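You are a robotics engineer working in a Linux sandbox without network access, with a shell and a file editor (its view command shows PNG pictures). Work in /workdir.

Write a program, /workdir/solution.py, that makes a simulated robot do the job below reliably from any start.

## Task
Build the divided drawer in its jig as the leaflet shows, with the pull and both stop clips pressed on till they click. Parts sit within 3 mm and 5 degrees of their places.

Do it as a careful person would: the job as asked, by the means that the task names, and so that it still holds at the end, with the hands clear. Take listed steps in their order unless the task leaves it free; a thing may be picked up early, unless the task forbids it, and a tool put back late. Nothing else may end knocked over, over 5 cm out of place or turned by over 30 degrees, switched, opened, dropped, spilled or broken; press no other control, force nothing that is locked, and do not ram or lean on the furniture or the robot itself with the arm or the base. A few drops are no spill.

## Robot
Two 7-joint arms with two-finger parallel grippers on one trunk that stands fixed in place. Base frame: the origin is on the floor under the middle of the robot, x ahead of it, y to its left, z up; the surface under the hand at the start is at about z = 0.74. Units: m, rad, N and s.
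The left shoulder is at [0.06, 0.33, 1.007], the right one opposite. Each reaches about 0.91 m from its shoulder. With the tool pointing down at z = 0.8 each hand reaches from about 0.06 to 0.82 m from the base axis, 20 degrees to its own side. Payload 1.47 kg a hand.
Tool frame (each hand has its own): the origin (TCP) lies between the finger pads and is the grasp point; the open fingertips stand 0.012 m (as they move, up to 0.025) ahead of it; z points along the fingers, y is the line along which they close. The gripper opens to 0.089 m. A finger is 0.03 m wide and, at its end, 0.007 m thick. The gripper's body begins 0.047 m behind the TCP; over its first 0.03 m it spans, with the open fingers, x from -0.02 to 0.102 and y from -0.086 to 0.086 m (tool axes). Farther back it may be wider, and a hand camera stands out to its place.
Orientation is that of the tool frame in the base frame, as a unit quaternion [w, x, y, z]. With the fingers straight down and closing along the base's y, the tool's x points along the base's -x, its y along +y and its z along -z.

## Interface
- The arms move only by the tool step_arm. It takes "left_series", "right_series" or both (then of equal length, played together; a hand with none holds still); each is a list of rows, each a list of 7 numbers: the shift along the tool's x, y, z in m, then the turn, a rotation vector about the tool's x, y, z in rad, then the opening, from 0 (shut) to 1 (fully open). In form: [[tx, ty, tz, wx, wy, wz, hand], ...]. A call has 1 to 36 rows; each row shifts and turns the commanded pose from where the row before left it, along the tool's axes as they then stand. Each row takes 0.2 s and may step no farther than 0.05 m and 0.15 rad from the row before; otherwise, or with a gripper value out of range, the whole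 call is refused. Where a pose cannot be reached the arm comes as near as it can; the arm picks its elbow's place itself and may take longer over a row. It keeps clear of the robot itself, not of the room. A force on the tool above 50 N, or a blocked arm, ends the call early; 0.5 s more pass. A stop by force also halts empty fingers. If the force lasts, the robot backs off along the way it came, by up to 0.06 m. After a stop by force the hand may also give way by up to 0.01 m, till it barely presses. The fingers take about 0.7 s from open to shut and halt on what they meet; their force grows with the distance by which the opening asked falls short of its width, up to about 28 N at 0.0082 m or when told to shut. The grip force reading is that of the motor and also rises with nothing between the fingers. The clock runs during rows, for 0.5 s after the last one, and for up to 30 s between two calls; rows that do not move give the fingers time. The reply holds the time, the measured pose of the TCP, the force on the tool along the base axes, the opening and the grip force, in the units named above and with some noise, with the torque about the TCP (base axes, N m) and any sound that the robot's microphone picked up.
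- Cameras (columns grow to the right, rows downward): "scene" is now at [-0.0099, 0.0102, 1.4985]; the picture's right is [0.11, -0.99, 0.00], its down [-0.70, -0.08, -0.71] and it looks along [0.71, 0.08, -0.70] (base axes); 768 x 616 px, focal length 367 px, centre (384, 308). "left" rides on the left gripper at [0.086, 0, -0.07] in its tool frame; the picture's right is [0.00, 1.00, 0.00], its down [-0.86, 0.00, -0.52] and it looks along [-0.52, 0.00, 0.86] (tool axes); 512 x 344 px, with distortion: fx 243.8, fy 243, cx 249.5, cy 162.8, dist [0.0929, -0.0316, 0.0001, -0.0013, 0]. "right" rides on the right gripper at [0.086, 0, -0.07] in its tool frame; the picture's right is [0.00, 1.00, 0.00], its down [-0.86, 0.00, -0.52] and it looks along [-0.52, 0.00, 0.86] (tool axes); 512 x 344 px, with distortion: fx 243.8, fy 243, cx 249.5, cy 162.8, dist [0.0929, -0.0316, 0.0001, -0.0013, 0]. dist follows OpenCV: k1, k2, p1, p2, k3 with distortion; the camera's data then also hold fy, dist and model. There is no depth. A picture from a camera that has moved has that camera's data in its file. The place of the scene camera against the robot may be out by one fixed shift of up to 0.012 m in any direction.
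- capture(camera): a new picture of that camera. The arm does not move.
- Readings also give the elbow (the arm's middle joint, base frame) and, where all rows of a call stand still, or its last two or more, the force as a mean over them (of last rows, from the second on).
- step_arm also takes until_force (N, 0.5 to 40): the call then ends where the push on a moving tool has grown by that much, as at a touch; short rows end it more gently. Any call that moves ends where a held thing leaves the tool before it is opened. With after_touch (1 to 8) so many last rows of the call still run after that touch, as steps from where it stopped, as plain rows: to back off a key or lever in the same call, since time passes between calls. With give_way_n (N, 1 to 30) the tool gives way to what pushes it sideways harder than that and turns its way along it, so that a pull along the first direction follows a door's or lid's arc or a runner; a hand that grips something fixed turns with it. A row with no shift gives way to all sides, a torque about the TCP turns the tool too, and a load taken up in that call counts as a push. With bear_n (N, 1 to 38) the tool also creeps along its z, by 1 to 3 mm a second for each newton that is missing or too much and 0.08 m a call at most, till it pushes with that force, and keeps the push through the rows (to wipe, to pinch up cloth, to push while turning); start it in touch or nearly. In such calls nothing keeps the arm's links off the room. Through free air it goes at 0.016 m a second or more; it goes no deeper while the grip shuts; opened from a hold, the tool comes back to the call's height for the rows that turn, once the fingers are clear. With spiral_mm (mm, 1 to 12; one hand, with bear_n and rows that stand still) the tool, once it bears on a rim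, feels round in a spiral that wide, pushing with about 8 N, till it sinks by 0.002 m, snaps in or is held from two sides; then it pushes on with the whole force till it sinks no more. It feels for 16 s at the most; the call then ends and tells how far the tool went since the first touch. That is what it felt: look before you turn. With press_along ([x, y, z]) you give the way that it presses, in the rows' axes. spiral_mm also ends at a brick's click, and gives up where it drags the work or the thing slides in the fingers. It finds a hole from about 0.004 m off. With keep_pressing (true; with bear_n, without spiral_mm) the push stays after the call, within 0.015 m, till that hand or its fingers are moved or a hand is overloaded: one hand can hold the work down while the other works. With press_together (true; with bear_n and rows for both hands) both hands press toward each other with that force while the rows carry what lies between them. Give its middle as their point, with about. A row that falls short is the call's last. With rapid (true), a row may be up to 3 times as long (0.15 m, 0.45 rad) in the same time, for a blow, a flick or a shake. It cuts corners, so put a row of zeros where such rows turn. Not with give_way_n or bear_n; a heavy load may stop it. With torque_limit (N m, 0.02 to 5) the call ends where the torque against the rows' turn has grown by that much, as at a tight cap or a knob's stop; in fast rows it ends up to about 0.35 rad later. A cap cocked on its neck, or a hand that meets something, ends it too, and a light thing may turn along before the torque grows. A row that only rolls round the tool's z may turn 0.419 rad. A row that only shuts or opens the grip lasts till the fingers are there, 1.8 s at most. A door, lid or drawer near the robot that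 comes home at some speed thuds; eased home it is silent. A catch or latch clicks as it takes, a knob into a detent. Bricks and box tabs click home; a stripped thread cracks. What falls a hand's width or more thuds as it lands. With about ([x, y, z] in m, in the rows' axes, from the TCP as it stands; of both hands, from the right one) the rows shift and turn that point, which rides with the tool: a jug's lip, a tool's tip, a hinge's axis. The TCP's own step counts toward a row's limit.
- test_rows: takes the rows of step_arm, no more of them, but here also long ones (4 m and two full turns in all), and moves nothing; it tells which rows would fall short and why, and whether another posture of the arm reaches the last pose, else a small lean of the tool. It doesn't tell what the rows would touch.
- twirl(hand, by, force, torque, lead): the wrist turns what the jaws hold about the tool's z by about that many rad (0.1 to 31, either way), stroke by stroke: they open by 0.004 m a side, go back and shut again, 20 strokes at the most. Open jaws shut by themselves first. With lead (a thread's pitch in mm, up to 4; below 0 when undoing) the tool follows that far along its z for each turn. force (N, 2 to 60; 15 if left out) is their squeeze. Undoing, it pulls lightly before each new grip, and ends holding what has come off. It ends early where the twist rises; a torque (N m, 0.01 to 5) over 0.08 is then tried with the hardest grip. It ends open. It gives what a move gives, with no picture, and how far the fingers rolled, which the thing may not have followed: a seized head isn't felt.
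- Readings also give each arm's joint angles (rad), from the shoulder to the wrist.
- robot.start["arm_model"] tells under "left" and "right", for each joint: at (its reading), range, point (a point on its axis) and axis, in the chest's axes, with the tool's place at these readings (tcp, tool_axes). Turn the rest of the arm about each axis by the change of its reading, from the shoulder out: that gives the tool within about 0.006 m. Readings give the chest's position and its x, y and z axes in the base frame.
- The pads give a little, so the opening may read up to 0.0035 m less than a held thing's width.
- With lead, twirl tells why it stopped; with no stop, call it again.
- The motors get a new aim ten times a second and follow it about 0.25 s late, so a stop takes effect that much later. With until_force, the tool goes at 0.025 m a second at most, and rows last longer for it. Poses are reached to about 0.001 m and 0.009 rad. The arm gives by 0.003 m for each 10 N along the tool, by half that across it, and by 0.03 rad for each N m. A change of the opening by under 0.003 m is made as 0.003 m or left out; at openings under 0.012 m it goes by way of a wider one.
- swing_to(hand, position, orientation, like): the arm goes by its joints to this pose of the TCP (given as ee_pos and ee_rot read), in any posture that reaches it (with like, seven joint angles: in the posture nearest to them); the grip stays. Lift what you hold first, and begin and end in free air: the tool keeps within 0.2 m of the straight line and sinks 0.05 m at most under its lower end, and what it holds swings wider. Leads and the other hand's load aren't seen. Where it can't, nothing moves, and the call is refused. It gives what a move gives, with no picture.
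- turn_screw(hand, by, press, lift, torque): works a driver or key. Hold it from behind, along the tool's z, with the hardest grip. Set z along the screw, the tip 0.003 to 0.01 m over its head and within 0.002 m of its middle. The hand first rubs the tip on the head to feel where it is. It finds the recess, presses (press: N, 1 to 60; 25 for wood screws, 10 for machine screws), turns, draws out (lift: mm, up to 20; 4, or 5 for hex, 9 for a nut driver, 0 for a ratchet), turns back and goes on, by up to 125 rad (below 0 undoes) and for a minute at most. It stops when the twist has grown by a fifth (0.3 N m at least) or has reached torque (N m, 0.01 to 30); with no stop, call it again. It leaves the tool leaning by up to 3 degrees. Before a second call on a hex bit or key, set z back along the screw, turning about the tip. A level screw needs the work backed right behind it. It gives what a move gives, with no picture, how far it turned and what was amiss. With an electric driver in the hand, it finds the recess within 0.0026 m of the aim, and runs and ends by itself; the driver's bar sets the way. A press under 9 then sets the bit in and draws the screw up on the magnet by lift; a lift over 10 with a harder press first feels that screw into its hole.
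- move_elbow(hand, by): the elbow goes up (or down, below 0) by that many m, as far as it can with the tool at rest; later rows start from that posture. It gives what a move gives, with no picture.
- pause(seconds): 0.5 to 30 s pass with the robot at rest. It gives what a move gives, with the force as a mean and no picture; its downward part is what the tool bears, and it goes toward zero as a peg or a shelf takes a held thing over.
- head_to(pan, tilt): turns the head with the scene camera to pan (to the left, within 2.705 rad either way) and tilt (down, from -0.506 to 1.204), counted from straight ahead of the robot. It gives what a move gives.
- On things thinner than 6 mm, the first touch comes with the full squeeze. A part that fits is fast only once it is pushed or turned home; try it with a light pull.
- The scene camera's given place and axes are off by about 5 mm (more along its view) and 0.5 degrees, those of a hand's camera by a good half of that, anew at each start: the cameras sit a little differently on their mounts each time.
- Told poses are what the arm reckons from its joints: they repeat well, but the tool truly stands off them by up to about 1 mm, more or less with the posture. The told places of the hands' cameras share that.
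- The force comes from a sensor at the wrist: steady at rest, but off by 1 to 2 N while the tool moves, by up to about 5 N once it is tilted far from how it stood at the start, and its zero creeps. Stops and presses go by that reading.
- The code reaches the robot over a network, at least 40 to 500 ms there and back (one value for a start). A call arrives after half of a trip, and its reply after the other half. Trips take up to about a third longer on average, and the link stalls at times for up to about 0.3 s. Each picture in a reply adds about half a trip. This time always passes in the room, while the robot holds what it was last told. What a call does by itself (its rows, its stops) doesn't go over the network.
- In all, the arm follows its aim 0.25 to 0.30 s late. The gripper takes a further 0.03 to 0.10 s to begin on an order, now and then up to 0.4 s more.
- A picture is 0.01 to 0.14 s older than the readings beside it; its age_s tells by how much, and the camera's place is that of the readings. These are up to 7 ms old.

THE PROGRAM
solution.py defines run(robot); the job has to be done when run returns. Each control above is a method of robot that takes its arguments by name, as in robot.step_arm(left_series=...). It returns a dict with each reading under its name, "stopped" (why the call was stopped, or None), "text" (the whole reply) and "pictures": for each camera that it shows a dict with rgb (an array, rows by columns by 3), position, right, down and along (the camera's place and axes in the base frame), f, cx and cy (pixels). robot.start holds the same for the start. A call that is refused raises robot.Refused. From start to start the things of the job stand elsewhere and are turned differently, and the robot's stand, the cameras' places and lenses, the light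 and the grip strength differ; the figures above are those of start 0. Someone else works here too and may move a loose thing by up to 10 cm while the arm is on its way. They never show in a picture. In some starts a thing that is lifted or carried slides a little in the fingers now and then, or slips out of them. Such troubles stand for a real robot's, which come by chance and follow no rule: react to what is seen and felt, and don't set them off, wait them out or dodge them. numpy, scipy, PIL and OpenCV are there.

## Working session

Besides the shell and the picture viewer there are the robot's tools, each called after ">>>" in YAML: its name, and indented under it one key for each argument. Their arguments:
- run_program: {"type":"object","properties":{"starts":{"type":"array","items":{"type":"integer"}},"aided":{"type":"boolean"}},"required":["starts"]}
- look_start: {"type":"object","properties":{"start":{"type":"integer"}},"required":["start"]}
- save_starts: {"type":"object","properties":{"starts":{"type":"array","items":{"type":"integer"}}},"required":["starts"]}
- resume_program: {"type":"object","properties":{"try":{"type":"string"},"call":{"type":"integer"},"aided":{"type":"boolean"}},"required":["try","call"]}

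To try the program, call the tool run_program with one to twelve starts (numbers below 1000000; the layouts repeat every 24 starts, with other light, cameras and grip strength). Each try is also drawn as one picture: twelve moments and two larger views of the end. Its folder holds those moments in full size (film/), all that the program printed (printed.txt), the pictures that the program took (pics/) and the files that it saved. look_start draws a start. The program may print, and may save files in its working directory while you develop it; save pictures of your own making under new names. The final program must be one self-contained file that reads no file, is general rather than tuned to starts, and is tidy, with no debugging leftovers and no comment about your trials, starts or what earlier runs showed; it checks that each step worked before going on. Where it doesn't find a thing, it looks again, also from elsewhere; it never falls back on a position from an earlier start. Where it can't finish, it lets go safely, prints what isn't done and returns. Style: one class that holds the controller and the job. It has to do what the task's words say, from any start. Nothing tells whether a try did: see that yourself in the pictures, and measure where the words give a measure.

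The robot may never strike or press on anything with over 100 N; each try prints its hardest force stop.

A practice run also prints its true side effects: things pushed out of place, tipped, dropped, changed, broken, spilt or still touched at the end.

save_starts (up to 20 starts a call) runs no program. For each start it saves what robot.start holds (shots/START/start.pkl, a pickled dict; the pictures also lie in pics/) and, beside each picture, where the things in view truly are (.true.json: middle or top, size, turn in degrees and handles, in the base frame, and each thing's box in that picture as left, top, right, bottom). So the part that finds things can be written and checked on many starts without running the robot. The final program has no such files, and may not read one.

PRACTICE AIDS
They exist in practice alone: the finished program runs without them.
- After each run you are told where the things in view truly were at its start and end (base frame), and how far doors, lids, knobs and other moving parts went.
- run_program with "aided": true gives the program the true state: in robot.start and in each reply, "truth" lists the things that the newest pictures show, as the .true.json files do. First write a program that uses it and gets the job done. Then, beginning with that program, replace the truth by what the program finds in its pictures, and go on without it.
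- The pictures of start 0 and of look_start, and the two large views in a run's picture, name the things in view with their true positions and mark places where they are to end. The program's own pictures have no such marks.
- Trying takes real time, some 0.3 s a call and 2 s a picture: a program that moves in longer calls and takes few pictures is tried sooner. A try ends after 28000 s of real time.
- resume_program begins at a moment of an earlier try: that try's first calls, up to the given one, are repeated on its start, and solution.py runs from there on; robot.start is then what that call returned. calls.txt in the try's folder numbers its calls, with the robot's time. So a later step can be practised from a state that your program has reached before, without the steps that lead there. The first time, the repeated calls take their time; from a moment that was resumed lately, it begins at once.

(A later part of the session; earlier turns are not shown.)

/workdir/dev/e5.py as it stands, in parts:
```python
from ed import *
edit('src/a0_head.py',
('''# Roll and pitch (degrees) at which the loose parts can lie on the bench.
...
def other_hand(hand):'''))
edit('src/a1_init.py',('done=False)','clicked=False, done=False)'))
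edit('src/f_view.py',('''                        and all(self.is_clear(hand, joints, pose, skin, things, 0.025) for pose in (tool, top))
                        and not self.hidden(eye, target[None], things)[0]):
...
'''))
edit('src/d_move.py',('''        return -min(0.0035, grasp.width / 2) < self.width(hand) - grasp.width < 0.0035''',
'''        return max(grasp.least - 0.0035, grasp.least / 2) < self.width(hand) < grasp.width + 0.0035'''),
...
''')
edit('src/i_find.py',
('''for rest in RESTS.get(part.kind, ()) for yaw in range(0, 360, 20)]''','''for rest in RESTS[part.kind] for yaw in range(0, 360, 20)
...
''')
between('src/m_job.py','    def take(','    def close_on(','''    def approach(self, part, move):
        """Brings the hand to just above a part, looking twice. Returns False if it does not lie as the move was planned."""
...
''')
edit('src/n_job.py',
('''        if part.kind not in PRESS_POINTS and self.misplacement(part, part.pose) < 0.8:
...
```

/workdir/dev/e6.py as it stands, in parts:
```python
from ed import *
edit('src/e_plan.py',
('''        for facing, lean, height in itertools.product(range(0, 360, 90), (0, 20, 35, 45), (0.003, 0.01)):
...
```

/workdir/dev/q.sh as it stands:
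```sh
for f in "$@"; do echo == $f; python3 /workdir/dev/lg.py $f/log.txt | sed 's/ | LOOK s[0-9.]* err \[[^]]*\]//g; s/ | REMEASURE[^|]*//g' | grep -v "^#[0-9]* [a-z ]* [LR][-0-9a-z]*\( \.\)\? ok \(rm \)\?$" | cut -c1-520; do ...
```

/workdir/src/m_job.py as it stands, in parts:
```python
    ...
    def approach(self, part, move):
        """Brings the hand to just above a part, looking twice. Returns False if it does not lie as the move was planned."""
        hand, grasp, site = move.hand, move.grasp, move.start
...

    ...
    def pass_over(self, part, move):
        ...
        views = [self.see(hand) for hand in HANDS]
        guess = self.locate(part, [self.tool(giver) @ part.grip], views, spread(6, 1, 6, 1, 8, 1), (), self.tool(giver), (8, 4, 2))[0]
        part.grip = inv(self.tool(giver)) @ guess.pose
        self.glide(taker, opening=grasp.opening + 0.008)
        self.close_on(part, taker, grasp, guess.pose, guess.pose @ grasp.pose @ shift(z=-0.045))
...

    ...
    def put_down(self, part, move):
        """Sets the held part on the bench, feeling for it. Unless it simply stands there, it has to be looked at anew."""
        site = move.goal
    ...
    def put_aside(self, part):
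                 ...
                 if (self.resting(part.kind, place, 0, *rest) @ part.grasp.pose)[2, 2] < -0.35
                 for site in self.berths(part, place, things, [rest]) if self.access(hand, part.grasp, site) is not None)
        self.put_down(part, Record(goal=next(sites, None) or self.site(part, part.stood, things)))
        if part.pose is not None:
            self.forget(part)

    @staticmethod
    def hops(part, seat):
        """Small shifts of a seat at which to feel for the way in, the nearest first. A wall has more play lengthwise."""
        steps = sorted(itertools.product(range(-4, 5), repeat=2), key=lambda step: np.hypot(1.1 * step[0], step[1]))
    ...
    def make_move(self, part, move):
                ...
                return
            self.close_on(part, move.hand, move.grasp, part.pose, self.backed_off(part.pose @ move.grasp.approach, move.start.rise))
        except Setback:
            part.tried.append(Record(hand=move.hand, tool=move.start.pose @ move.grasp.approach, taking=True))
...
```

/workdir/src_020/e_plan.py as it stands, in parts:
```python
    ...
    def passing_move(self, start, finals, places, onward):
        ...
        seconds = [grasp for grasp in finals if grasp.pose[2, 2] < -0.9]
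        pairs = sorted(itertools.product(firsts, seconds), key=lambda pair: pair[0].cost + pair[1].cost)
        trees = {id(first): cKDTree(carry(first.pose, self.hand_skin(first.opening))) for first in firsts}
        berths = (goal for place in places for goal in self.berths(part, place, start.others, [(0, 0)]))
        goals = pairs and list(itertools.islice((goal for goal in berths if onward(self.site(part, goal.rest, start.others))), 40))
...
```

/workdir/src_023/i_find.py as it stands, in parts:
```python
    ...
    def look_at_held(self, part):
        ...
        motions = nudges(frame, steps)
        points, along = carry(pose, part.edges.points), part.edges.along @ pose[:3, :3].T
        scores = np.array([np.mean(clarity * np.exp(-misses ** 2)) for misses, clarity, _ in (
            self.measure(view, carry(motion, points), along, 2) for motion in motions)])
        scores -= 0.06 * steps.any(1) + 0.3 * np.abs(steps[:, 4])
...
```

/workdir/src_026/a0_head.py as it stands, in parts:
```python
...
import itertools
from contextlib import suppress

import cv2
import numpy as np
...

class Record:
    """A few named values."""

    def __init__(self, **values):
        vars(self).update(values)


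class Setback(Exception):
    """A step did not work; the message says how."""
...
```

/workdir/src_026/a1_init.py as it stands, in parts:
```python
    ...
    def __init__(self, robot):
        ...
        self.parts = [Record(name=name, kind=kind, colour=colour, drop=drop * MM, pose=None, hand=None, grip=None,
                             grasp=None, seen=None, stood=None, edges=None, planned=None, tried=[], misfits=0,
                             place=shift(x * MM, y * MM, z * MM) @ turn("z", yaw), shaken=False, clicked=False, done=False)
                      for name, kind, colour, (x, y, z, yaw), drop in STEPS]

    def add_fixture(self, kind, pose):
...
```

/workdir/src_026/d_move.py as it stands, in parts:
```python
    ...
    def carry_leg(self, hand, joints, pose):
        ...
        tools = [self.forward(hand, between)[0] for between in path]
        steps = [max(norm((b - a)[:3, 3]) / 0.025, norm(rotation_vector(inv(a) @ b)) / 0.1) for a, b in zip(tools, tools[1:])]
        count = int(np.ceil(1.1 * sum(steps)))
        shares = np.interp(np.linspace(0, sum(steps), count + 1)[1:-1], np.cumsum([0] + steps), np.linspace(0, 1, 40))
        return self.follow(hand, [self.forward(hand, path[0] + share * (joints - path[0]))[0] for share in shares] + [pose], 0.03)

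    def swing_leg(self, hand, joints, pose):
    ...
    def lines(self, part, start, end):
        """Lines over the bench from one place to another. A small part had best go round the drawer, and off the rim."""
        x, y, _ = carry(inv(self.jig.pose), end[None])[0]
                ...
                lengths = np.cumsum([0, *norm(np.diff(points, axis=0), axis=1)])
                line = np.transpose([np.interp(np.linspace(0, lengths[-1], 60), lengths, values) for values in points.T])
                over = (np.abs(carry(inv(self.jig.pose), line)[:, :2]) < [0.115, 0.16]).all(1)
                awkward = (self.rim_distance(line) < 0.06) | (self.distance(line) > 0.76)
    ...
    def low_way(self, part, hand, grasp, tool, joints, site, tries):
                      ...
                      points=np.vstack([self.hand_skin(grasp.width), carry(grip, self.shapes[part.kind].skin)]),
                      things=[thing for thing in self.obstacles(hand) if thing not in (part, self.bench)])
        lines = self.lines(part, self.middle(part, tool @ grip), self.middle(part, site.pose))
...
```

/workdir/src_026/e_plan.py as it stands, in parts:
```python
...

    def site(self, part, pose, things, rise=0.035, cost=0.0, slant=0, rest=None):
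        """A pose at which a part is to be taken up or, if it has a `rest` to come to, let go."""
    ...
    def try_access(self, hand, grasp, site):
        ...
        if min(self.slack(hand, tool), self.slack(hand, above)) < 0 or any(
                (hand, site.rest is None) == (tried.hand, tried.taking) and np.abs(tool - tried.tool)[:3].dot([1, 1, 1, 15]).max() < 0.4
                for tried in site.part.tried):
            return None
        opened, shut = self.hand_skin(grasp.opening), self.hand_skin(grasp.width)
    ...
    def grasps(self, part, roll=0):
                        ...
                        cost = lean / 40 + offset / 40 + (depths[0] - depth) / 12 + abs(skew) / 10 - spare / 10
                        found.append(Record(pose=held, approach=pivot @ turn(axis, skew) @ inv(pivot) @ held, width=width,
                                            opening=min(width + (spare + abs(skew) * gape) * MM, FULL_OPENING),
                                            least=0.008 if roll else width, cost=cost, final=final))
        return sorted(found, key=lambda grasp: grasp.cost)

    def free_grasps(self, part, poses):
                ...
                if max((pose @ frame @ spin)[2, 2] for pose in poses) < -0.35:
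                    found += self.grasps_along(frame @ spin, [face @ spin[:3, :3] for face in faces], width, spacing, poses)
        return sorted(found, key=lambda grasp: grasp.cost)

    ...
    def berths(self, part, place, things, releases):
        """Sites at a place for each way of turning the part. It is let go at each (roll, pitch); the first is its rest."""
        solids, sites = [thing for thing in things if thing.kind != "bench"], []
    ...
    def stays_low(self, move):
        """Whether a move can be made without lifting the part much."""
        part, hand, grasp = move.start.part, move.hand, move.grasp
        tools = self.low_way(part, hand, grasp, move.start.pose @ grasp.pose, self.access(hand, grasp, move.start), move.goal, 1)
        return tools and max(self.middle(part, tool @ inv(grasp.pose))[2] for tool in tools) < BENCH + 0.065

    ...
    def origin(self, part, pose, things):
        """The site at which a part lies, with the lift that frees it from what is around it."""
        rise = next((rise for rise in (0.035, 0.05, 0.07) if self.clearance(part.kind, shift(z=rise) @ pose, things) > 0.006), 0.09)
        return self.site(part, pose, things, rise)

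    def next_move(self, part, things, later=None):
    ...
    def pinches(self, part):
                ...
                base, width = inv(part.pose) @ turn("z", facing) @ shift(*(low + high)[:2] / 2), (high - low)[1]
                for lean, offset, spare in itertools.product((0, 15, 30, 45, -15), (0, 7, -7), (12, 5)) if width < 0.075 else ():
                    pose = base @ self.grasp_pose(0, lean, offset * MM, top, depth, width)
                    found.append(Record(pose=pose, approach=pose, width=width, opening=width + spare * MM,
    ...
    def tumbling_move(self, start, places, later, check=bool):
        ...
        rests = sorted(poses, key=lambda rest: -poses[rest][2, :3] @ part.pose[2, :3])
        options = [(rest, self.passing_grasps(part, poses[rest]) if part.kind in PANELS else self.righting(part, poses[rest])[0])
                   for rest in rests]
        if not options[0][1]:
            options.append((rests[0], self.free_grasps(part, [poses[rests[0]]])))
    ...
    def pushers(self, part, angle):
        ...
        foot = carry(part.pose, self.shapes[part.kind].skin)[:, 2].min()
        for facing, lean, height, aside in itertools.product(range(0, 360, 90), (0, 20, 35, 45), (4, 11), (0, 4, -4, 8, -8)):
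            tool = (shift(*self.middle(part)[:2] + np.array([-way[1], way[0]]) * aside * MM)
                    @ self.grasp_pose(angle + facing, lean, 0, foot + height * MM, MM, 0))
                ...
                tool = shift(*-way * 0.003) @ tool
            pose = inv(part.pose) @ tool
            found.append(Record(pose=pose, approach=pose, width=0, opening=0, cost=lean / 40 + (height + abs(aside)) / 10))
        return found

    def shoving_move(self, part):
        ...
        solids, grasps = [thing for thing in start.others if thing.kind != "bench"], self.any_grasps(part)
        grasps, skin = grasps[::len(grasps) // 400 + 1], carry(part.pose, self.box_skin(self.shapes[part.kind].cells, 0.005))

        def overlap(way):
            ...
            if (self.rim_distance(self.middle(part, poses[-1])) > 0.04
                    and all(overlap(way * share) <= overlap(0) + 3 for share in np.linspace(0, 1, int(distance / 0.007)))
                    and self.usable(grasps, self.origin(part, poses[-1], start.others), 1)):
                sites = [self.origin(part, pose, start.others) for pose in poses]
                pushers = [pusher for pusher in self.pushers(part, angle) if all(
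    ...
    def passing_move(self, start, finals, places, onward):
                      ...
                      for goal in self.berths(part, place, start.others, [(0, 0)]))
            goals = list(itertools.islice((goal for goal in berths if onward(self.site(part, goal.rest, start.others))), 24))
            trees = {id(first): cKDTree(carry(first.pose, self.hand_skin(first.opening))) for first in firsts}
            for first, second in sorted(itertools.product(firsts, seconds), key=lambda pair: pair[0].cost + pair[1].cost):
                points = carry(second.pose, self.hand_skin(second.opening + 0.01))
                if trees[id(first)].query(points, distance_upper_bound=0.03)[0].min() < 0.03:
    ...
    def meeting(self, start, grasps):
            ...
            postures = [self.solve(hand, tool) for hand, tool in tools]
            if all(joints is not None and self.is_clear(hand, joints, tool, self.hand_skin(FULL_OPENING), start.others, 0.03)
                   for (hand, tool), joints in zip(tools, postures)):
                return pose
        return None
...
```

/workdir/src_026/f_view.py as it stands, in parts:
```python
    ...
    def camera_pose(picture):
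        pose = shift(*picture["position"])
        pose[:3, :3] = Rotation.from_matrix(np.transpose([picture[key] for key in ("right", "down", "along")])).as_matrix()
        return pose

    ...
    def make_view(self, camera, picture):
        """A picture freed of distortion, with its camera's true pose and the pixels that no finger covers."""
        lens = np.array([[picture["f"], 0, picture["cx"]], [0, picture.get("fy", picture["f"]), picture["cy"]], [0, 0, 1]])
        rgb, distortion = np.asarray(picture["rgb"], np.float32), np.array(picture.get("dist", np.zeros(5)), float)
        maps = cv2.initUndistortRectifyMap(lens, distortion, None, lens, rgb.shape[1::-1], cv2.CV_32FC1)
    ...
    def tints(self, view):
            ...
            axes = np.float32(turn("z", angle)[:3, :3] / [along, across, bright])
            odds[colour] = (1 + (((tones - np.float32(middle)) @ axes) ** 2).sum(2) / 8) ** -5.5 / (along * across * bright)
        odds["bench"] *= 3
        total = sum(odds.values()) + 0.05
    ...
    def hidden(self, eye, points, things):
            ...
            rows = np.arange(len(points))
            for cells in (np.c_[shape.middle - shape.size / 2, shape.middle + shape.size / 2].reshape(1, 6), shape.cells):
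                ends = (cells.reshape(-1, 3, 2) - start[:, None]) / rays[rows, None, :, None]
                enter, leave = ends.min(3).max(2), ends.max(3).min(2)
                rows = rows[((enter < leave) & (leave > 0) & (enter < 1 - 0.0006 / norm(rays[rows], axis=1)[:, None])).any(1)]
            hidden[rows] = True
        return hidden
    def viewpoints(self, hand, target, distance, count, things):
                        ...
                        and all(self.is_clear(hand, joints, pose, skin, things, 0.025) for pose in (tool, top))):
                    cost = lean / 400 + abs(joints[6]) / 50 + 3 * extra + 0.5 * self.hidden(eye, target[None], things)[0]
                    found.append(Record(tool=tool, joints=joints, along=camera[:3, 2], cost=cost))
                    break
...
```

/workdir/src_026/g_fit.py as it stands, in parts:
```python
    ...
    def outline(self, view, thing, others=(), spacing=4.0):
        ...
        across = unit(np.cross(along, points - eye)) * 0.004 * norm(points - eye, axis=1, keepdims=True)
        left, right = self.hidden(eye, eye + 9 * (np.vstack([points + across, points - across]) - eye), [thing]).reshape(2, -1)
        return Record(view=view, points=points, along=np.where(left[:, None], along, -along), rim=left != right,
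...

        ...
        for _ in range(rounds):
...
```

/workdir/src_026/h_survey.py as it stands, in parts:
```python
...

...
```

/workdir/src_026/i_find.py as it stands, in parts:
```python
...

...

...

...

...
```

```bash
cd /workdir && python3 - <<'E'
import ast
s=open('dev/whole.py').read(); t=ast.parse(s)
for n in ast.walk(t):
    if isinstance(n,ast.Compare) and any(isinstance(o,(ast.In,ast.NotIn,ast.Eq,ast.NotEq)) for o in n.ops):
        u=ast.unparse(n)
        if not any(k in u for k in('.kind','.camera','== 0',"'")): print(n.lineno,u[:110])
    if isinstance(n,ast.Attribute) and n.attr in('index','remove','count'): print(n.lineno,ast.unparse(n))
    if isinstance(n,(ast.Set,ast.SetComp,ast.DictComp)): print(n.lineno,ast.unparse(n)[:100])
E
cat dev/ed.py
```

```text
179 {hand: self.read_arm(hand) for hand in HANDS}
180 {hand: self.tool(hand) for hand in HANDS}
181 {hand: self.width(hand) for hand in HANDS}
182 {camera: np.eye(4) for camera in HANDS + ('scene',)}
183 {hand: inv(self.aim[hand]) @ self.camera_pose(robot.start['pictures'][hand]) for hand in HANDS}
184 {kind: self.make_shape(*boxes) for kind, boxes in SHAPES.items()}
280 key not in self.skins
632 key not in site.known
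941 {rest: self.resting(part.kind, (0, 0), 0, *rest) for rest in RESTS[part.kind][1:]}
1060 camera in HANDS
1084 {colour: np.float16(value / total) for colour, value in odds.items()}
1244 (colour, blur) not in view.maps
1470 {hand: self.viewpoints(hand, target, distance, count, things) for hand in hands}
1714 len(views) == 1
1805 move.act == self.seat
2052 {hand: felts[hand] + racks[hand] for hand in HANDS}
1004 {id(first): cKDTree(carry(first.pose, self.hand_skin(first.opening))) for first in firsts}
2041 {hand: [] for hand in HANDS}
294 part.hand == other
846 id(goal.rest) not in thens
948 rest == rests[0]
1178 left != right
118 'xyz'.index
395 part.hand == hand
873 thing.name != part.name
577 thing not in (part, self.bench)
645 (hand, site.rest is None) == (tried.hand, tried.taking)
841 {hand for hand, _ in takes}
231 grid == box[0::2]
231 grid == box[1::2]
1370 labels == label
def edit(p,*pairs):
    p='/workdir/'+p; s=open(p).read()
    for a,b in pairs:
        assert a in s,(p,a); s=s.replace(a,b)
    open(p,'w').write(s)
def between(p,a,b,new):
    p='/workdir/'+p; s=open(p).read(); i=s.index(a); j=s.index(b,i) if b else len(s); open(p,'w').write(s[:i]+new+s[j:])
def sub(f,a,b):
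    p='/workdir/src/'+f; s=open(p).read(); assert s.count(a)==1,(f,s.count(a),a[:60]); open(p,'w').write(s.replace(a,b))
```

```bash
cd /workdir && cp -r src src_027 && cat > /tmp/tidy.py <<'E'
import sys; sys.path.insert(0,'/workdir/dev')
from ed import *
sub('a0_head.py','from contextlib import suppress\n','from contextlib import suppress\nfrom types import SimpleNamespace as Record\n')
sub('a0_head.py','''class Record:
    """A few named values."""

    def __init__(self, **values):
        vars(self).update(values)


''','')
sub('a1_init.py','''                             grasp=None, seen=None, stood=None, edges=None, planned=None, tried=[], misfits=0,
                             place=shift(x * MM, y * MM, z * MM) @ turn("z", yaw), shaken=False, clicked=False, done=False)
''','''                             grasp=None, seen=None, stood=None, edges=None, planned=None, tried=[], misfits=0,
                             shaken=False, clicked=False, done=False,
                             place=shift(x * MM, y * MM, z * MM) @ turn("z", yaw))
''')
f='d_move.py'
sub(f,'''        steps = [max(norm((b - a)[:3, 3]) / 0.025, norm(rotation_vector(inv(a) @ b)) / 0.1) for a, b in zip(tools, tools[1:])]
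''','''        steps = [max(norm((b - a)[:3, 3]) / 0.025, norm(rotation_vector(inv(a) @ b)) / 0.1)
                 for a, b in zip(tools, tools[1:])]
''')
sub(f,'''        return self.follow(hand, [self.forward(hand, path[0] + share * (joints - path[0]))[0] for share in shares] + [pose], 0.03)
''','''        poses = [self.forward(hand, path[0] + share * (joints - path[0]))[0] for share in shares]
        return self.follow(hand, poses + [pose], 0.03)
''')
sub(f,'Lines over the bench from one place to another. A small part had best go round the drawer, and off the rim.','Lines over the bench between two places. A small part had best go round the drawer, and off the rim.')
sub(f,'''                line = np.transpose([np.interp(np.linspace(0, lengths[-1], 60), lengths, values) for values in points.T])
''','''                marks = np.linspace(0, lengths[-1], 60)
                line = np.transpose([np.interp(marks, lengths, values) for values in points.T])
''')
sub(f,'''if thing not in (part, self.bench)])''','''if thing is not part and thing is not self.bench])''')
f='e_plan.py'
sub(f,'''                (hand, site.rest is None) == (tried.hand, tried.taking) and np.abs(tool - tried.tool)[:3].dot([1, 1, 1, 15]).max() < 0.4
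                for tried in site.part.tried):
''','''                (hand, site.rest is None) == (tried.hand, tried.taking)
                and np.abs(tool - tried.tool)[:3].dot([1, 1, 1, 15]).max() < 0.4 for tried in site.part.tried):
''')
sub(f,'''                        found.append(Record(pose=held, approach=pivot @ turn(axis, skew) @ inv(pivot) @ held, width=width,
                                            opening=min(width + (spare + abs(skew) * gape) * MM, FULL_OPENING),
                                            least=0.008 if roll else width, cost=cost, final=final))
''','''                        found.append(Record(pose=held, approach=pivot @ turn(axis, skew) @ inv(pivot) @ held,
                                            opening=min(width + (spare + abs(skew) * gape) * MM, FULL_OPENING),
                                            width=width, least=0.008 if roll else width, cost=cost, final=final))
''')
sub(f,'''                    found += self.grasps_along(frame @ spin, [face @ spin[:3, :3] for face in faces], width, spacing, poses)
''','''                    turned = [face @ spin[:3, :3] for face in faces]
                    found += self.grasps_along(frame @ spin, turned, width, spacing, poses)
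''')
sub(f,'Sites at a place for each way of turning the part. It is let go at each (roll, pitch); the first is its rest.','Sites at a place for each heading of the part. It is let go at each (roll, pitch); the first is its rest.')
sub(f,'''        part, hand, grasp = move.start.part, move.hand, move.grasp
        tools = self.low_way(part, hand, grasp, move.start.pose @ grasp.pose, self.access(hand, grasp, move.start), move.goal, 1)
''','''        part, hand, grasp, start = move.start.part, move.hand, move.grasp, move.start
        tools = self.low_way(part, hand, grasp, start.pose @ grasp.pose, self.access(hand, grasp, start), move.goal, 1)
''')
sub(f,'''        rise = next((rise for rise in (0.035, 0.05, 0.07) if self.clearance(part.kind, shift(z=rise) @ pose, things) > 0.006), 0.09)
        return self.site(part, pose, things, rise)
''','''        rises = (up for up in (0.035, 0.05, 0.07) if self.clearance(part.kind, shift(z=up) @ pose, things) > 0.006)
        return self.site(part, pose, things, next(rises, 0.09))
''')
sub(f,'''                for lean, offset, spare in itertools.product((0, 15, 30, 45, -15), (0, 7, -7), (12, 5)) if width < 0.075 else ():
''','''                if width >= 0.075:
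                    continue
                for lean, offset, spare in itertools.product((0, 15, 30, 45, -15), (0, 7, -7), (12, 5)):
''')
sub(f,'''        options = [(rest, self.passing_grasps(part, poses[rest]) if part.kind in PANELS else self.righting(part, poses[rest])[0])
                   for rest in rests]
''','''        options = [(rest, self.passing_grasps(part, poses[rest]) if part.kind in PANELS
                    else self.righting(part, poses[rest])[0]) for rest in rests]
''')
sub(f,'''        for facing, lean, height, aside in itertools.product(range(0, 360, 90), (0, 20, 35, 45), (4, 11), (0, 4, -4, 8, -8)):
''','''        choices = itertools.product(range(0, 360, 90), (0, 20, 35, 45), (4, 11), (0, 4, -4, 8, -8))
        for facing, lean, height, aside in choices:
''')
sub(f,'''            pose = inv(part.pose) @ tool
            found.append(Record(pose=pose, approach=pose, width=0, opening=0, cost=lean / 40 + (height + abs(aside)) / 10))
''','''            pose, cost = inv(part.pose) @ tool, lean / 40 + (height + abs(aside)) / 10
            found.append(Record(pose=pose, approach=pose, width=0, opening=0, cost=cost))
''')
sub(f,'''        grasps, skin = grasps[::len(grasps) // 400 + 1], carry(part.pose, self.box_skin(self.shapes[part.kind].cells, 0.005))
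''','''        grasps = grasps[::len(grasps) // 400 + 1]
        skin = carry(part.pose, self.box_skin(self.shapes[part.kind].cells, 0.005))
''')
sub(f,'''                    and all(overlap(way * share) <= overlap(0) + 3 for share in np.linspace(0, 1, int(distance / 0.007)))
''','''                    and all(overlap(way * share) <= overlap(0) + 3
                            for share in np.linspace(0, 1, int(distance / 0.007)))
''')
sub(f,'''            goals = list(itertools.islice((goal for goal in berths if onward(self.site(part, goal.rest, start.others))), 24))
''','''            useful = (goal for goal in berths if onward(self.site(part, goal.rest, start.others)))
            goals = list(itertools.islice(useful, 24))
''')
sub(f,'''            for first, second in sorted(itertools.product(firsts, seconds), key=lambda pair: pair[0].cost + pair[1].cost):
''','''            pairs = sorted(itertools.product(firsts, seconds), key=lambda pair: pair[0].cost + pair[1].cost)
            for first, second in pairs:
''')
sub(f,'''            if all(joints is not None and self.is_clear(hand, joints, tool, self.hand_skin(FULL_OPENING), start.others, 0.03)
''','''            if all(joints is not None
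                   and self.is_clear(hand, joints, tool, self.hand_skin(FULL_OPENING), start.others, 0.03)
''')
f='f_view.py'
sub(f,'''        pose = shift(*picture["position"])
        pose[:3, :3] = Rotation.from_matrix(np.transpose([picture[key] for key in ("right", "down", "along")])).as_matrix()
''','''        pose, axes = shift(*picture["position"]), [picture[key] for key in ("right", "down", "along")]
        pose[:3, :3] = Rotation.from_matrix(np.transpose(axes)).as_matrix()
''')
sub(f,'''        lens = np.array([[picture["f"], 0, picture["cx"]], [0, picture.get("fy", picture["f"]), picture["cy"]], [0, 0, 1]])
''','''        fx, fy = picture["f"], picture.get("fy", picture["f"])
        lens = np.array([[fx, 0, picture["cx"]], [0, fy, picture["cy"]], [0, 0, 1]])
''')
sub(f,'''            odds[colour] = (1 + (((tones - np.float32(middle)) @ axes) ** 2).sum(2) / 8) ** -5.5 / (along * across * bright)
''','''            squares = (((tones - np.float32(middle)) @ axes) ** 2).sum(2)
            odds[colour] = (1 + squares / 8) ** -5.5 / (along * across * bright)
''')
sub(f,'''            for cells in (np.c_[shape.middle - shape.size / 2, shape.middle + shape.size / 2].reshape(1, 6), shape.cells):
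''','''            hull = np.c_[shape.middle - shape.size / 2, shape.middle + shape.size / 2].reshape(1, 6)
            for cells in (hull, shape.cells):
''')
sub(f,'''                rows = rows[((enter < leave) & (leave > 0) & (enter < 1 - 0.0006 / norm(rays[rows], axis=1)[:, None])).any(1)]
''','''                before = enter < 1 - 0.0006 / norm(rays[rows], axis=1)[:, None]
                rows = rows[((enter < leave) & (leave > 0) & before).any(1)]
''')
sub(f,'''                    cost = lean / 400 + abs(joints[6]) / 50 + 3 * extra + 0.5 * self.hidden(eye, target[None], things)[0]
''','''                    blind = self.hidden(eye, target[None], things)[0]
                    cost = lean / 400 + abs(joints[6]) / 50 + 3 * extra + 0.5 * blind
''')
f='g_fit.py'
sub(f,'''        left, right = self.hidden(eye, eye + 9 * (np.vstack([points + across, points - across]) - eye), [thing]).reshape(2, -1)
''','''        beyond = eye + 9 * (np.vstack([points + across, points - across]) - eye)
        left, right = self.hidden(eye, beyond, [thing]).reshape(2, -1)
''')
sub(f,'''                slopes[:, 0], slopes[:, 1] = gains @ frame[:3, :3], np.cross(points - frame[:3, 3], gains) @ frame[:3, :3]
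''','''                slopes[:, 0] = gains @ frame[:3, :3]
                slopes[:, 1] = np.cross(points - frame[:3, 3], gains) @ frame[:3, :3]
''')
sub(f,'''            cosine, sine, right, down, tint = np.moveaxis(np.float32(self.pick(self.cues(view, colour, blur), pixels)), 2, 0)
''','''            cues = np.float32(self.pick(self.cues(view, colour, blur), pixels))
            cosine, sine, right, down, tint = np.moveaxis(cues, 2, 0)
''')
sub(f,'''        pixel = min(norm(outline.view.pose[:3, 3] - guess.frame[:3, 3]) / outline.view.lens[0, 0] for outline in outlines)
''','''        pixel = min(norm(each.view.pose[:3, 3] - guess.frame[:3, 3]) / each.view.lens[0, 0] for each in outlines)
''')
sub(f,'''    def cues(self, view, colour, blur):''','''    @staticmethod
    def cues(view, colour, blur):''')
f='h_survey.py'
sub(f,'''                    points, along = np.vstack([each.points for each in seen]), np.vstack([each.along for each in seen])
                    outlines.append(Record(view=self.from_tool(view), points=carry(inward, points), along=along @ inward[:3, :3].T))
''','''                    points = carry(inward, np.vstack([each.points for each in seen]))
                    along = np.vstack([each.along for each in seen]) @ inward[:3, :3].T
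                    outlines.append(Record(view=self.from_tool(view), points=points, along=along))
''')
sub(f,'''        count, labels, stats, middles = cv2.connectedComponentsWithStats(cv2.morphologyEx(mask, cv2.MORPH_OPEN, np.ones((3, 3))))
''','''        mask = cv2.morphologyEx(mask, cv2.MORPH_OPEN, np.ones((3, 3)))
        count, labels, stats, middles = cv2.connectedComponentsWithStats(mask)
''')
sub(f,'''            found.append(Record(place=place, area=stats[label, cv2.CC_STAT_AREA] * norm(np.cross(right - place, down - place)),
                                points=self.cast(view, np.argwhere(labels == label)[:, ::-1], BENCH + height)))
''','''            area = stats[label, cv2.CC_STAT_AREA] * norm(np.cross(right - place, down - place))
            points = self.cast(view, np.argwhere(labels == label)[:, ::-1], BENCH + height)
            found.append(Record(place=place, area=area, points=points))
''')
sub(f,'''        for part in sorted((part for part in self.parts if part.kind in PANELS), key=lambda part: -self.shapes[part.kind].size[0]):
''','''        panels = [part for part in self.parts if part.kind in PANELS]
        for part in sorted(panels, key=lambda part: -self.shapes[part.kind].size[0]):
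''')
f='i_find.py'
sub(f,"The pixels that have a part's colour. The pull mirrors the room, so it is only a bit duller than the bench.","The pixels of a part's colour. The pull mirrors the room, so it is only a bit duller than the bench.")
sub(f,'''            for patch, height in itertools.product(self.patches(view, self.looks_like(part, view), shape.middle[2], alike), heights):
''','''            patches = self.patches(view, self.looks_like(part, view), shape.middle[2], alike)
            for patch, height in itertools.product(patches, heights):
''')
sub(f,'''        return Record(**{**vars(view), "tints": {colour: tint}, "maps": {"edges": view.maps["edges"] * (1 - edges[..., None])}})
''','''        maps = {"edges": view.maps["edges"] * (1 - edges[..., None])}
        return Record(**{**vars(view), "tints": {colour: tint}, "maps": maps})
''')
sub(f,"The best guess at the pose of a part near a place: as it stood, as it belongs, flat on the bench, or anyhow.","The best guess at a part's pose near a place: as it stood, as it belongs, flat on the bench, or anyhow.")
sub(f,'''        free = self.locate(part, self.tumbled(part, place), fresh, spread(15, 15, 15, 20, 20, 20), things, blurs=(8, 5, 3, 1.5))
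''','''        free = self.locate(part, self.tumbled(part, place), fresh, spread(15, 15, 15, 20, 20, 20), things,
                           blurs=(8, 5, 3, 1.5))
''')
sub(f,'''                changed &= cv2.dilate(self.cover(view, thing.pose, self.shapes[thing.kind].cells), np.ones((11, 11))) == 0
''','''                covered = self.cover(view, thing.pose, self.shapes[thing.kind].cells)
                changed &= cv2.dilate(covered, np.ones((11, 11))) == 0
''')
sub(f,'''        usual = 0.5 * (np.prod(shape.size) / shape.size).sum()
        merits = [(min(patch.area / usual, 1) - norm((patch.place - self.middle(part, part.seen))[:2]) / 0.5, patch.place)
                  for patch in self.patches(view, changed, 0.025) if 0.3 < patch.area / usual < 12 and self.is_on_bench(patch.place)]
''','''        usual, last = 0.5 * (np.prod(shape.size) / shape.size).sum(), self.middle(part, part.seen)
        merits = [(min(patch.area / usual, 1) - norm((patch.place - last)[:2]) / 0.5, patch.place)
                  for patch in self.patches(view, changed, 0.025)
                  if 0.3 < patch.area / usual < 12 and self.is_on_bench(patch.place)]
''')
sub(f,"Corrects the pose of a part that is about to be taken. It counts as lost if the newest view does not show it.","Corrects the pose of a part that is about to be taken. It is lost if the newest view does not show it.")
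sub(f,'''            misses, clarity, _ = self.measure(view, carry(pose, part.edges.points), part.edges.along @ pose[:3, :3].T, 2)
''','''            points, along = carry(pose, part.edges.points), part.edges.along @ pose[:3, :3].T
            misses, clarity, _ = self.measure(view, points, along, 2)
''')
sub(f,'''        places = [self.jig.pose @ part.place @ turn("z", flip) for flip in ((0, 180) if part.kind in SYMMETRIC else (0,))]
''','''        flips = (0, 180) if part.kind in SYMMETRIC else (0,)
        places = [self.jig.pose @ part.place @ turn("z", flip) for flip in flips]
''')
sub(f,'''    def forget(self, part):''','''    @staticmethod
    def forget(part):''')
f='m_job.py'
sub(f,"Brings the hand to just above a part, looking twice. Returns False if it does not lie as the move was planned.","Brings the hand to just above a part, looking twice. Returns False if it does not lie as was planned.")
sub(f,'''        guess = self.locate(part, [self.tool(giver) @ part.grip], views, spread(6, 1, 6, 1, 8, 1), (), self.tool(giver), (8, 4, 2))[0]
        part.grip = inv(self.tool(giver)) @ guess.pose
''','''        tool = self.tool(giver)
        guess = self.locate(part, [tool @ part.grip], views, spread(6, 1, 6, 1, 8, 1), (), tool, (8, 4, 2))[0]
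        part.grip = inv(tool) @ guess.pose
''')
sub(f,"Sets the held part on the bench, feeling for it. Unless it simply stands there, it has to be looked at anew.","Sets the held part on the bench, feeling for it. Unless it simply stands, it has to be looked at anew.")
sub(f,'''                 for site in self.berths(part, place, things, [rest]) if self.access(hand, part.grasp, site) is not None)
''','''                 for site in self.berths(part, place, things, [rest])
                 if self.access(hand, part.grasp, site) is not None)
''')
sub(f,"Small shifts of a seat at which to feel for the way in, the nearest first. A wall has more play lengthwise.","Small shifts of a seat at which to feel for the way in, nearest first. A wall has more play lengthwise.")
sub(f,'''            self.close_on(part, move.hand, move.grasp, part.pose, self.backed_off(part.pose @ move.grasp.approach, move.start.rise))
''','''            above = self.backed_off(part.pose @ move.grasp.approach, move.start.rise)
            self.close_on(part, move.hand, move.grasp, part.pose, above)
''')
f='n_job.py'
sub(f,'''                move = not self.next_move(part, later) and (self.next_move(part, self.things(), later) or self.shoving_move(part))
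''','''                move = not self.next_move(part, later) and (
                    self.next_move(part, self.things(), later) or self.shoving_move(part))
''')
sub(f,"The part to move next, and its move. What hinders the next one in turn, where it lies or belongs, goes aside.","The part to move next, and its move. What hinders the next one, where it lies or belongs, goes aside.")
sub('e_plan.py','''    def site(self, part, pose,''','''    @staticmethod
    def site(part, pose,''')
E
python3 /tmp/tidy.py && awk 'length>120{print FILENAME":"FNR": "$0}' src/*.py; grep -n "import" src/a0_head.py; grep -n "Record\b" dev/*.py | head -3
```

```text
7:import itertools
8:from contextlib import suppress
9:from types import SimpleNamespace as Record
11:import cv2
12:import numpy as np
13:from numpy.linalg import inv, norm
14:from scipy import ndimage
15:from scipy.spatial import cKDTree
16:from scipy.spatial.transform import Rotation
dev/cal.py:5:def own(v): return Record(pose=inv(v.tool)@v.pose,lens=v.lens,image=v.image,tints=v.tints,free=True,maps={})
dev/cal.py:9:    return Record(view=w,points=carry(I,o.points),along=o.along@I[:3,:3].T)
dev/cal.py:20:    felt=Record(kind='felt',colour='felt',pose=b.jig.pose); panels=[p for p in b.parts if p.kind in PANELS]
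```

```bash
cd /workdir/dev && cat fall.py | head -60; cat /tmp/plans.sh; (timeout 500 python3 fall.py plan 3 > /tmp/p3.txt 2>&1 &); timeout 500 python3 fall.py 0 10 2>&1 | tail -20 | cut -c1-250; cat /tmp/p3.txt | cut -c1-600
```

```text
"""dev only: my own box models in a physics library; drops parts on their planned way and lets the planner go on with true poses"""
import os; os.environ['OMP_NUM_THREADS']=os.environ['OPENBLAS_NUM_THREADS']='1'
import sys,copy,time; sys.path.insert(0,'/workdir/dev')
from plan_test import *
import mujoco
np.set_printoptions(precision=0,suppress=True,linewidth=200)
def pq(T):
    x,y,z,w=Rotation.from_matrix(T[:3,:3]).as_quat(); return 'pos="%f %f %f" quat="%f %f %f %f"'%(*T[:3,3],w,x,y,z)
def geoms(cells,dens=600): return ''.join('<geom type="box" pos="%f %f %f" size="%f %f %f" density="%d"/>'%(*((c[0::2]+c[1::2])/2),*((c[1::2]-c[0::2])/2),dens) for c in cells)
def physics(b,part,pose,vel,spin,T=1.6):
    x='<mujoco><option timestep="0.001" cone="elliptic"/><default><geom friction="0.6" solref="0.006 0.7"/></default><worldbody><geom type="plane" size="3 3 1"/>'
    J=b.jig.pose[:3,3]; x+='<geom type="box" pos="%f %f .72" size=".355 .745 .02"/>'%(J[0]+.125,J[1])
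    for f in b.fixtures:
        if f.kind in('jig','bottom','sheet','leaflet'): x+='<body %s>%s</body>'%(pq(f.pose),geoms(b.shapes[f.kind].cells))
        if f.kind=='rack':
            h=f.slot; x+='<body %s>%s</body>'%(pq(f.pose),geoms(np.array([(-65,65,-24,24,-4,0)]+[(a,a+20,c,d,0,18.5) for a in(-65,45) for c,d in((h,24),(-24,-h))])*MM))
    free=[]
    for p in b.parts:
        P=pose if p is part else p.pose
        if p is part or not p.done and norm((b.middle(p)-b.middle(part,pose))[:2])<.3: free.append(p); x+='<body %s><freejoint/>%s</body>'%(pq(P),geoms(b.shapes[p.kind].cells))
        elif p.done: x+='<body %s>%s</body>'%(pq(P),geoms(b.shapes[p.kind].cells))
    m=mujoco.MjModel.from_xml_string(x+'</worldbody></mujoco>'); d=mujoco.MjData(m); k=[p is part for p in free].index(True)
    d.qvel[6*k:6*k+3]=vel; d.qvel[6*k+3:6*k+6]=pose[:3,:3].T@spin
    mujoco.mj_step(m,d,int(T*1000)); out={}
    for k,p in enumerate(free):
        q=d.qpos[7*k:7*k+7]; P=shift(*q[:3]); P[:3,:3]=Rotation.from_quat([*q[4:],q[3]]).as_matrix()
        if p is part or np.abs(P-p.pose)[:3].dot([1,1,1,30]).max()>.2: out[p.name]=P
    return out
class Done(Exception): pass
import signal
def bell(*a): raise Done
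signal.signal(signal.SIGALRM,bell)
class Fake:
    """takes rows and swings, and records where the tool goes"""
    class Refused(Exception): pass
    def __init__(s,start): s.start=start
def make(st):
    b=DrawerBuilder(Fake(pickle.load(open(f'/workdir/shots/{st}/start.pkl','rb')))); setup(b,layout(st)); b.now=dict(b.now)
    racks=[f for f in b.fixtures if f.kind=='rack']
    for f,p in zip(racks,[p for p in b.parts if p.kind in PANELS]): f.slot=b.shapes[p.kind].size[1]/2/MM+.7
    J=b.jig.pose[:3,3]; g=np.array([(x,y) for x in np.arange(-.22,.465,.01) for y in np.arange(-.73,.735,.01)])
    b.bare=np.c_[g+J[:2],np.minimum(np.minimum(g[:,0]+.225,.465-g[:,0]),.74-abs(g[:,1]))]
    b.bare_tree=cKDTree(b.bare[:,:2]); return b
def put(b,hand,T,w,q=None):
    q=b.solve(hand,T,q) if q is not None else b.solve(hand,T); x,y,z,k=Rotation.from_matrix(T[:3,:3]).as_quat()
    b.now.update({hand+'_ee_pos':T[:3,3],hand+'_ee_rot':[k,x,y,z],hand+'_grip_width':w}); b.aim[hand]=T
    if q is not None: b.now[hand+'_joint angles']=q
def way(b,p,m):
    """the part's poses on its way: (pose, velocity, phase)"""
    h=m.hand; o=other_hand(h); side=1 if o=='left' else -1
    put(b,o,shift(*b.arms[o].shoulder+[0.14,0.22*side,0.045])@turn('z',20*side)@turn('x',180),.088)
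    old=p.pose; T=p.pose@m.grasp.pose; p.hand,p.grasp,p.grip=h,m.grasp,inv(m.grasp.pose); out=[]
    put(b,h,T,m.grasp.width,b.access(h,m.grasp,m.start))
    def follow(hand,poses,pace,rest=0,**k):
        for A,B in zip([b.aim[hand]]+poses,poses):
            d=(B-A)[:3,3]; r=rotation_vector(inv(A)@B); n=max(1,int(np.ceil(max(norm(d)/pace,norm(r)/.1)-1e-6)))
            out.extend((shift(*d*(i+1)/n)@A@twist(r*(i+1)/n)@p.grip,d/n/.2) for i in range(n)); put(b,hand,B,m.grasp.width,b.joints(hand))
        out.extend([(out[-1][0],np.zeros(3))]*4)
    def leg(hand,joints,pose): put(b,hand,pose,m.grasp.width,joints)
    b.follow=follow; b.swing_leg=leg; b.park=lambda h:None; b.robot.move_elbow=lambda **k:b.now
cd /workdir
python3 dev/fall.py plan $(seq 0 2 22) > /tmp/n0.txt 2>&1 &
python3 dev/fall.py plan $(seq 1 2 23) > /tmp/n1.txt 2>&1; wait
cat /tmp/n0.txt /tmp/n1.txt | grep -E "NONE|WAY|Error|line " ; cat /tmp/n0.txt /tmp/n1.txt | cut -d' ' -f1-3 | sort -n | tr '\n' ';'
0 J0.61 ok | left clip@[ 128. -311.   14.] r0 p-0 y145 | 1 0s left clip R40
1 J0.41 ok | green bin@[ 172. -151.   22.] r-180 p0 y-177 | 3 5s green bin R50>-40w75@183,-258 tilt180>90>90; green bin L45>-45w75@110,243 tilt90>0>0; green bin L0
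2 J0.66 ok | left clip@[-114. -217.   14.] r0 p-0 y-131 | 1 0s left clip L10
3 J0.46 ok | left clip@[-110. -240.   14.] r-0 p0 y-148 | 1 0s left clip L0
4 J0.61 ok | left clip@[-135. -128.   22.] r85 p-12 y30 | 3 19s left clip R30>-13w36@-115,-219 tilt85>119>119; left clip R64>-30w24@-101,-226 tilt119>25>0; left clip L0
5 J0.66 ok | pull@[-162.   23.    7.] r-180 p0 y-94 | 3 14s pull L65>-25w50@-137,250 tilt180>90>90; pull L-45>45w50@-97,260 tilt90>0>0; pull L0
6 J0.51 ok | green bin@[ 224. -174.   22.] r0 p-0 y138 | 1 0s green bin R20
7 J0.46 ok | right clip@[ 165. -120.   16.] r-81 p14 y-89 | 3 17s right clip R24>-18w24@135,-279 tilt81>119>119; right clip R-34>65w24@130,-344 tilt119>20>0; right clip R0
8 J0.71 ok | left clip@[-111. -219.   10.] r119 p0 y53 | 2 2s left clip R-39>55w24@-110,-244 tilt119>25>0; left clip L20
9 J0.71 ok | near long divider@[-16. 268.  37.] r5 p-7 y1 | 2 2s near long divider R37>30w8@-73,-418 tilt8>0>0; near long divider R0
```

```bash
sleep 20; cat /tmp/p3.txt | cut -c1-700; pgrep -af fall.py; cd /workdir; cat solution.py
```

```text
17589 timeout 500 python3 fall.py plan 3
import sys; sys.path.insert(0,"/workdir/dev")
from watch import run
```

```bash
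sleep 45; cat /tmp/p3.txt | cut -c1-700; pgrep -af fall.py
```

```text
17589 timeout 500 python3 fall.py plan 3
```

```bash
cd /workdir; sed -n '60,140p' dev/fall.py | grep -n -A16 "'plan'" | head -40; while pgrep -f "fall.py plan" >/dev/null && [ ! -s /tmp/p3.txt ]; do sleep 3; done; cat /tmp/p3.txt | cut -c1-700; grep "^3 " /tmp/n1.txt | cut -c1-300
```

```text
58:    if sys.argv[1]=='plan':
59-        for st in map(int,sys.argv[2:]):
60-            t=time.time(); N=nominal(st); pickle.dump(N,open(f'/tmp/nom{st}.pkl','wb')); print(st,len(N),'%.0fs'%(time.time()-t),'; '.join(m['name'][:12]+' '+m['text'] for m in N if '>' in m['text'] or 'SH' in m['text']),flush=True)
61-    else:
62-        kinds=sys.argv[3].split(',') if len(sys.argv)>3 else None
63-        for seed in range(int(sys.argv[1]),int(sys.argv[2])):
64-            st=seed%24; b=make(st); N=pickle.load(open(f'/tmp/nom{st}.pkl','rb')); p,mv,k,out=sample(b,N,np.random.default_rng(seed),kinds)
65-            S=state(b); head='; '.join(tell(b,q) for q in b.parts if q.name in out); t=time.time(); signal.alarm(int(os.environ.get('LIMIT',40)))
66-            try: r,log=recover(b,[p.name]+list(out))
67-            except Done: r,log='SLOW',[]
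68-            signal.alarm(0)
69-            os.makedirs('/tmp/falls',exist_ok=True); pickle.dump((st,S,[p.name]+list(out)),open(f'/tmp/falls/{seed}.pkl','wb'))
70-            print(seed,'J%.2f'%b.jig.pose[0,3],r,'|',head,'|',len(log),'%.0fs'%(time.time()-t),'; '.join(log),flush=True)
3 18 160s left clip R45>45w14@-111,-247 tilt119>119>119; left clip R59>-40w24@-99,-260 tilt119>20>0; right clip L0>0w24@-128,-231 tilt119>119>119; right clip L59>-40w24@-140,-219 tilt119>20>0
3 18 136s left clip R45>45w14@-111,-247 tilt119>119>119; left clip R59>-40w24@-99,-260 tilt119>20>0; right clip L0>0w24@-128,-231 tilt119>119>119; right clip L59>-40w24@-140,-219 tilt119>20>0
```

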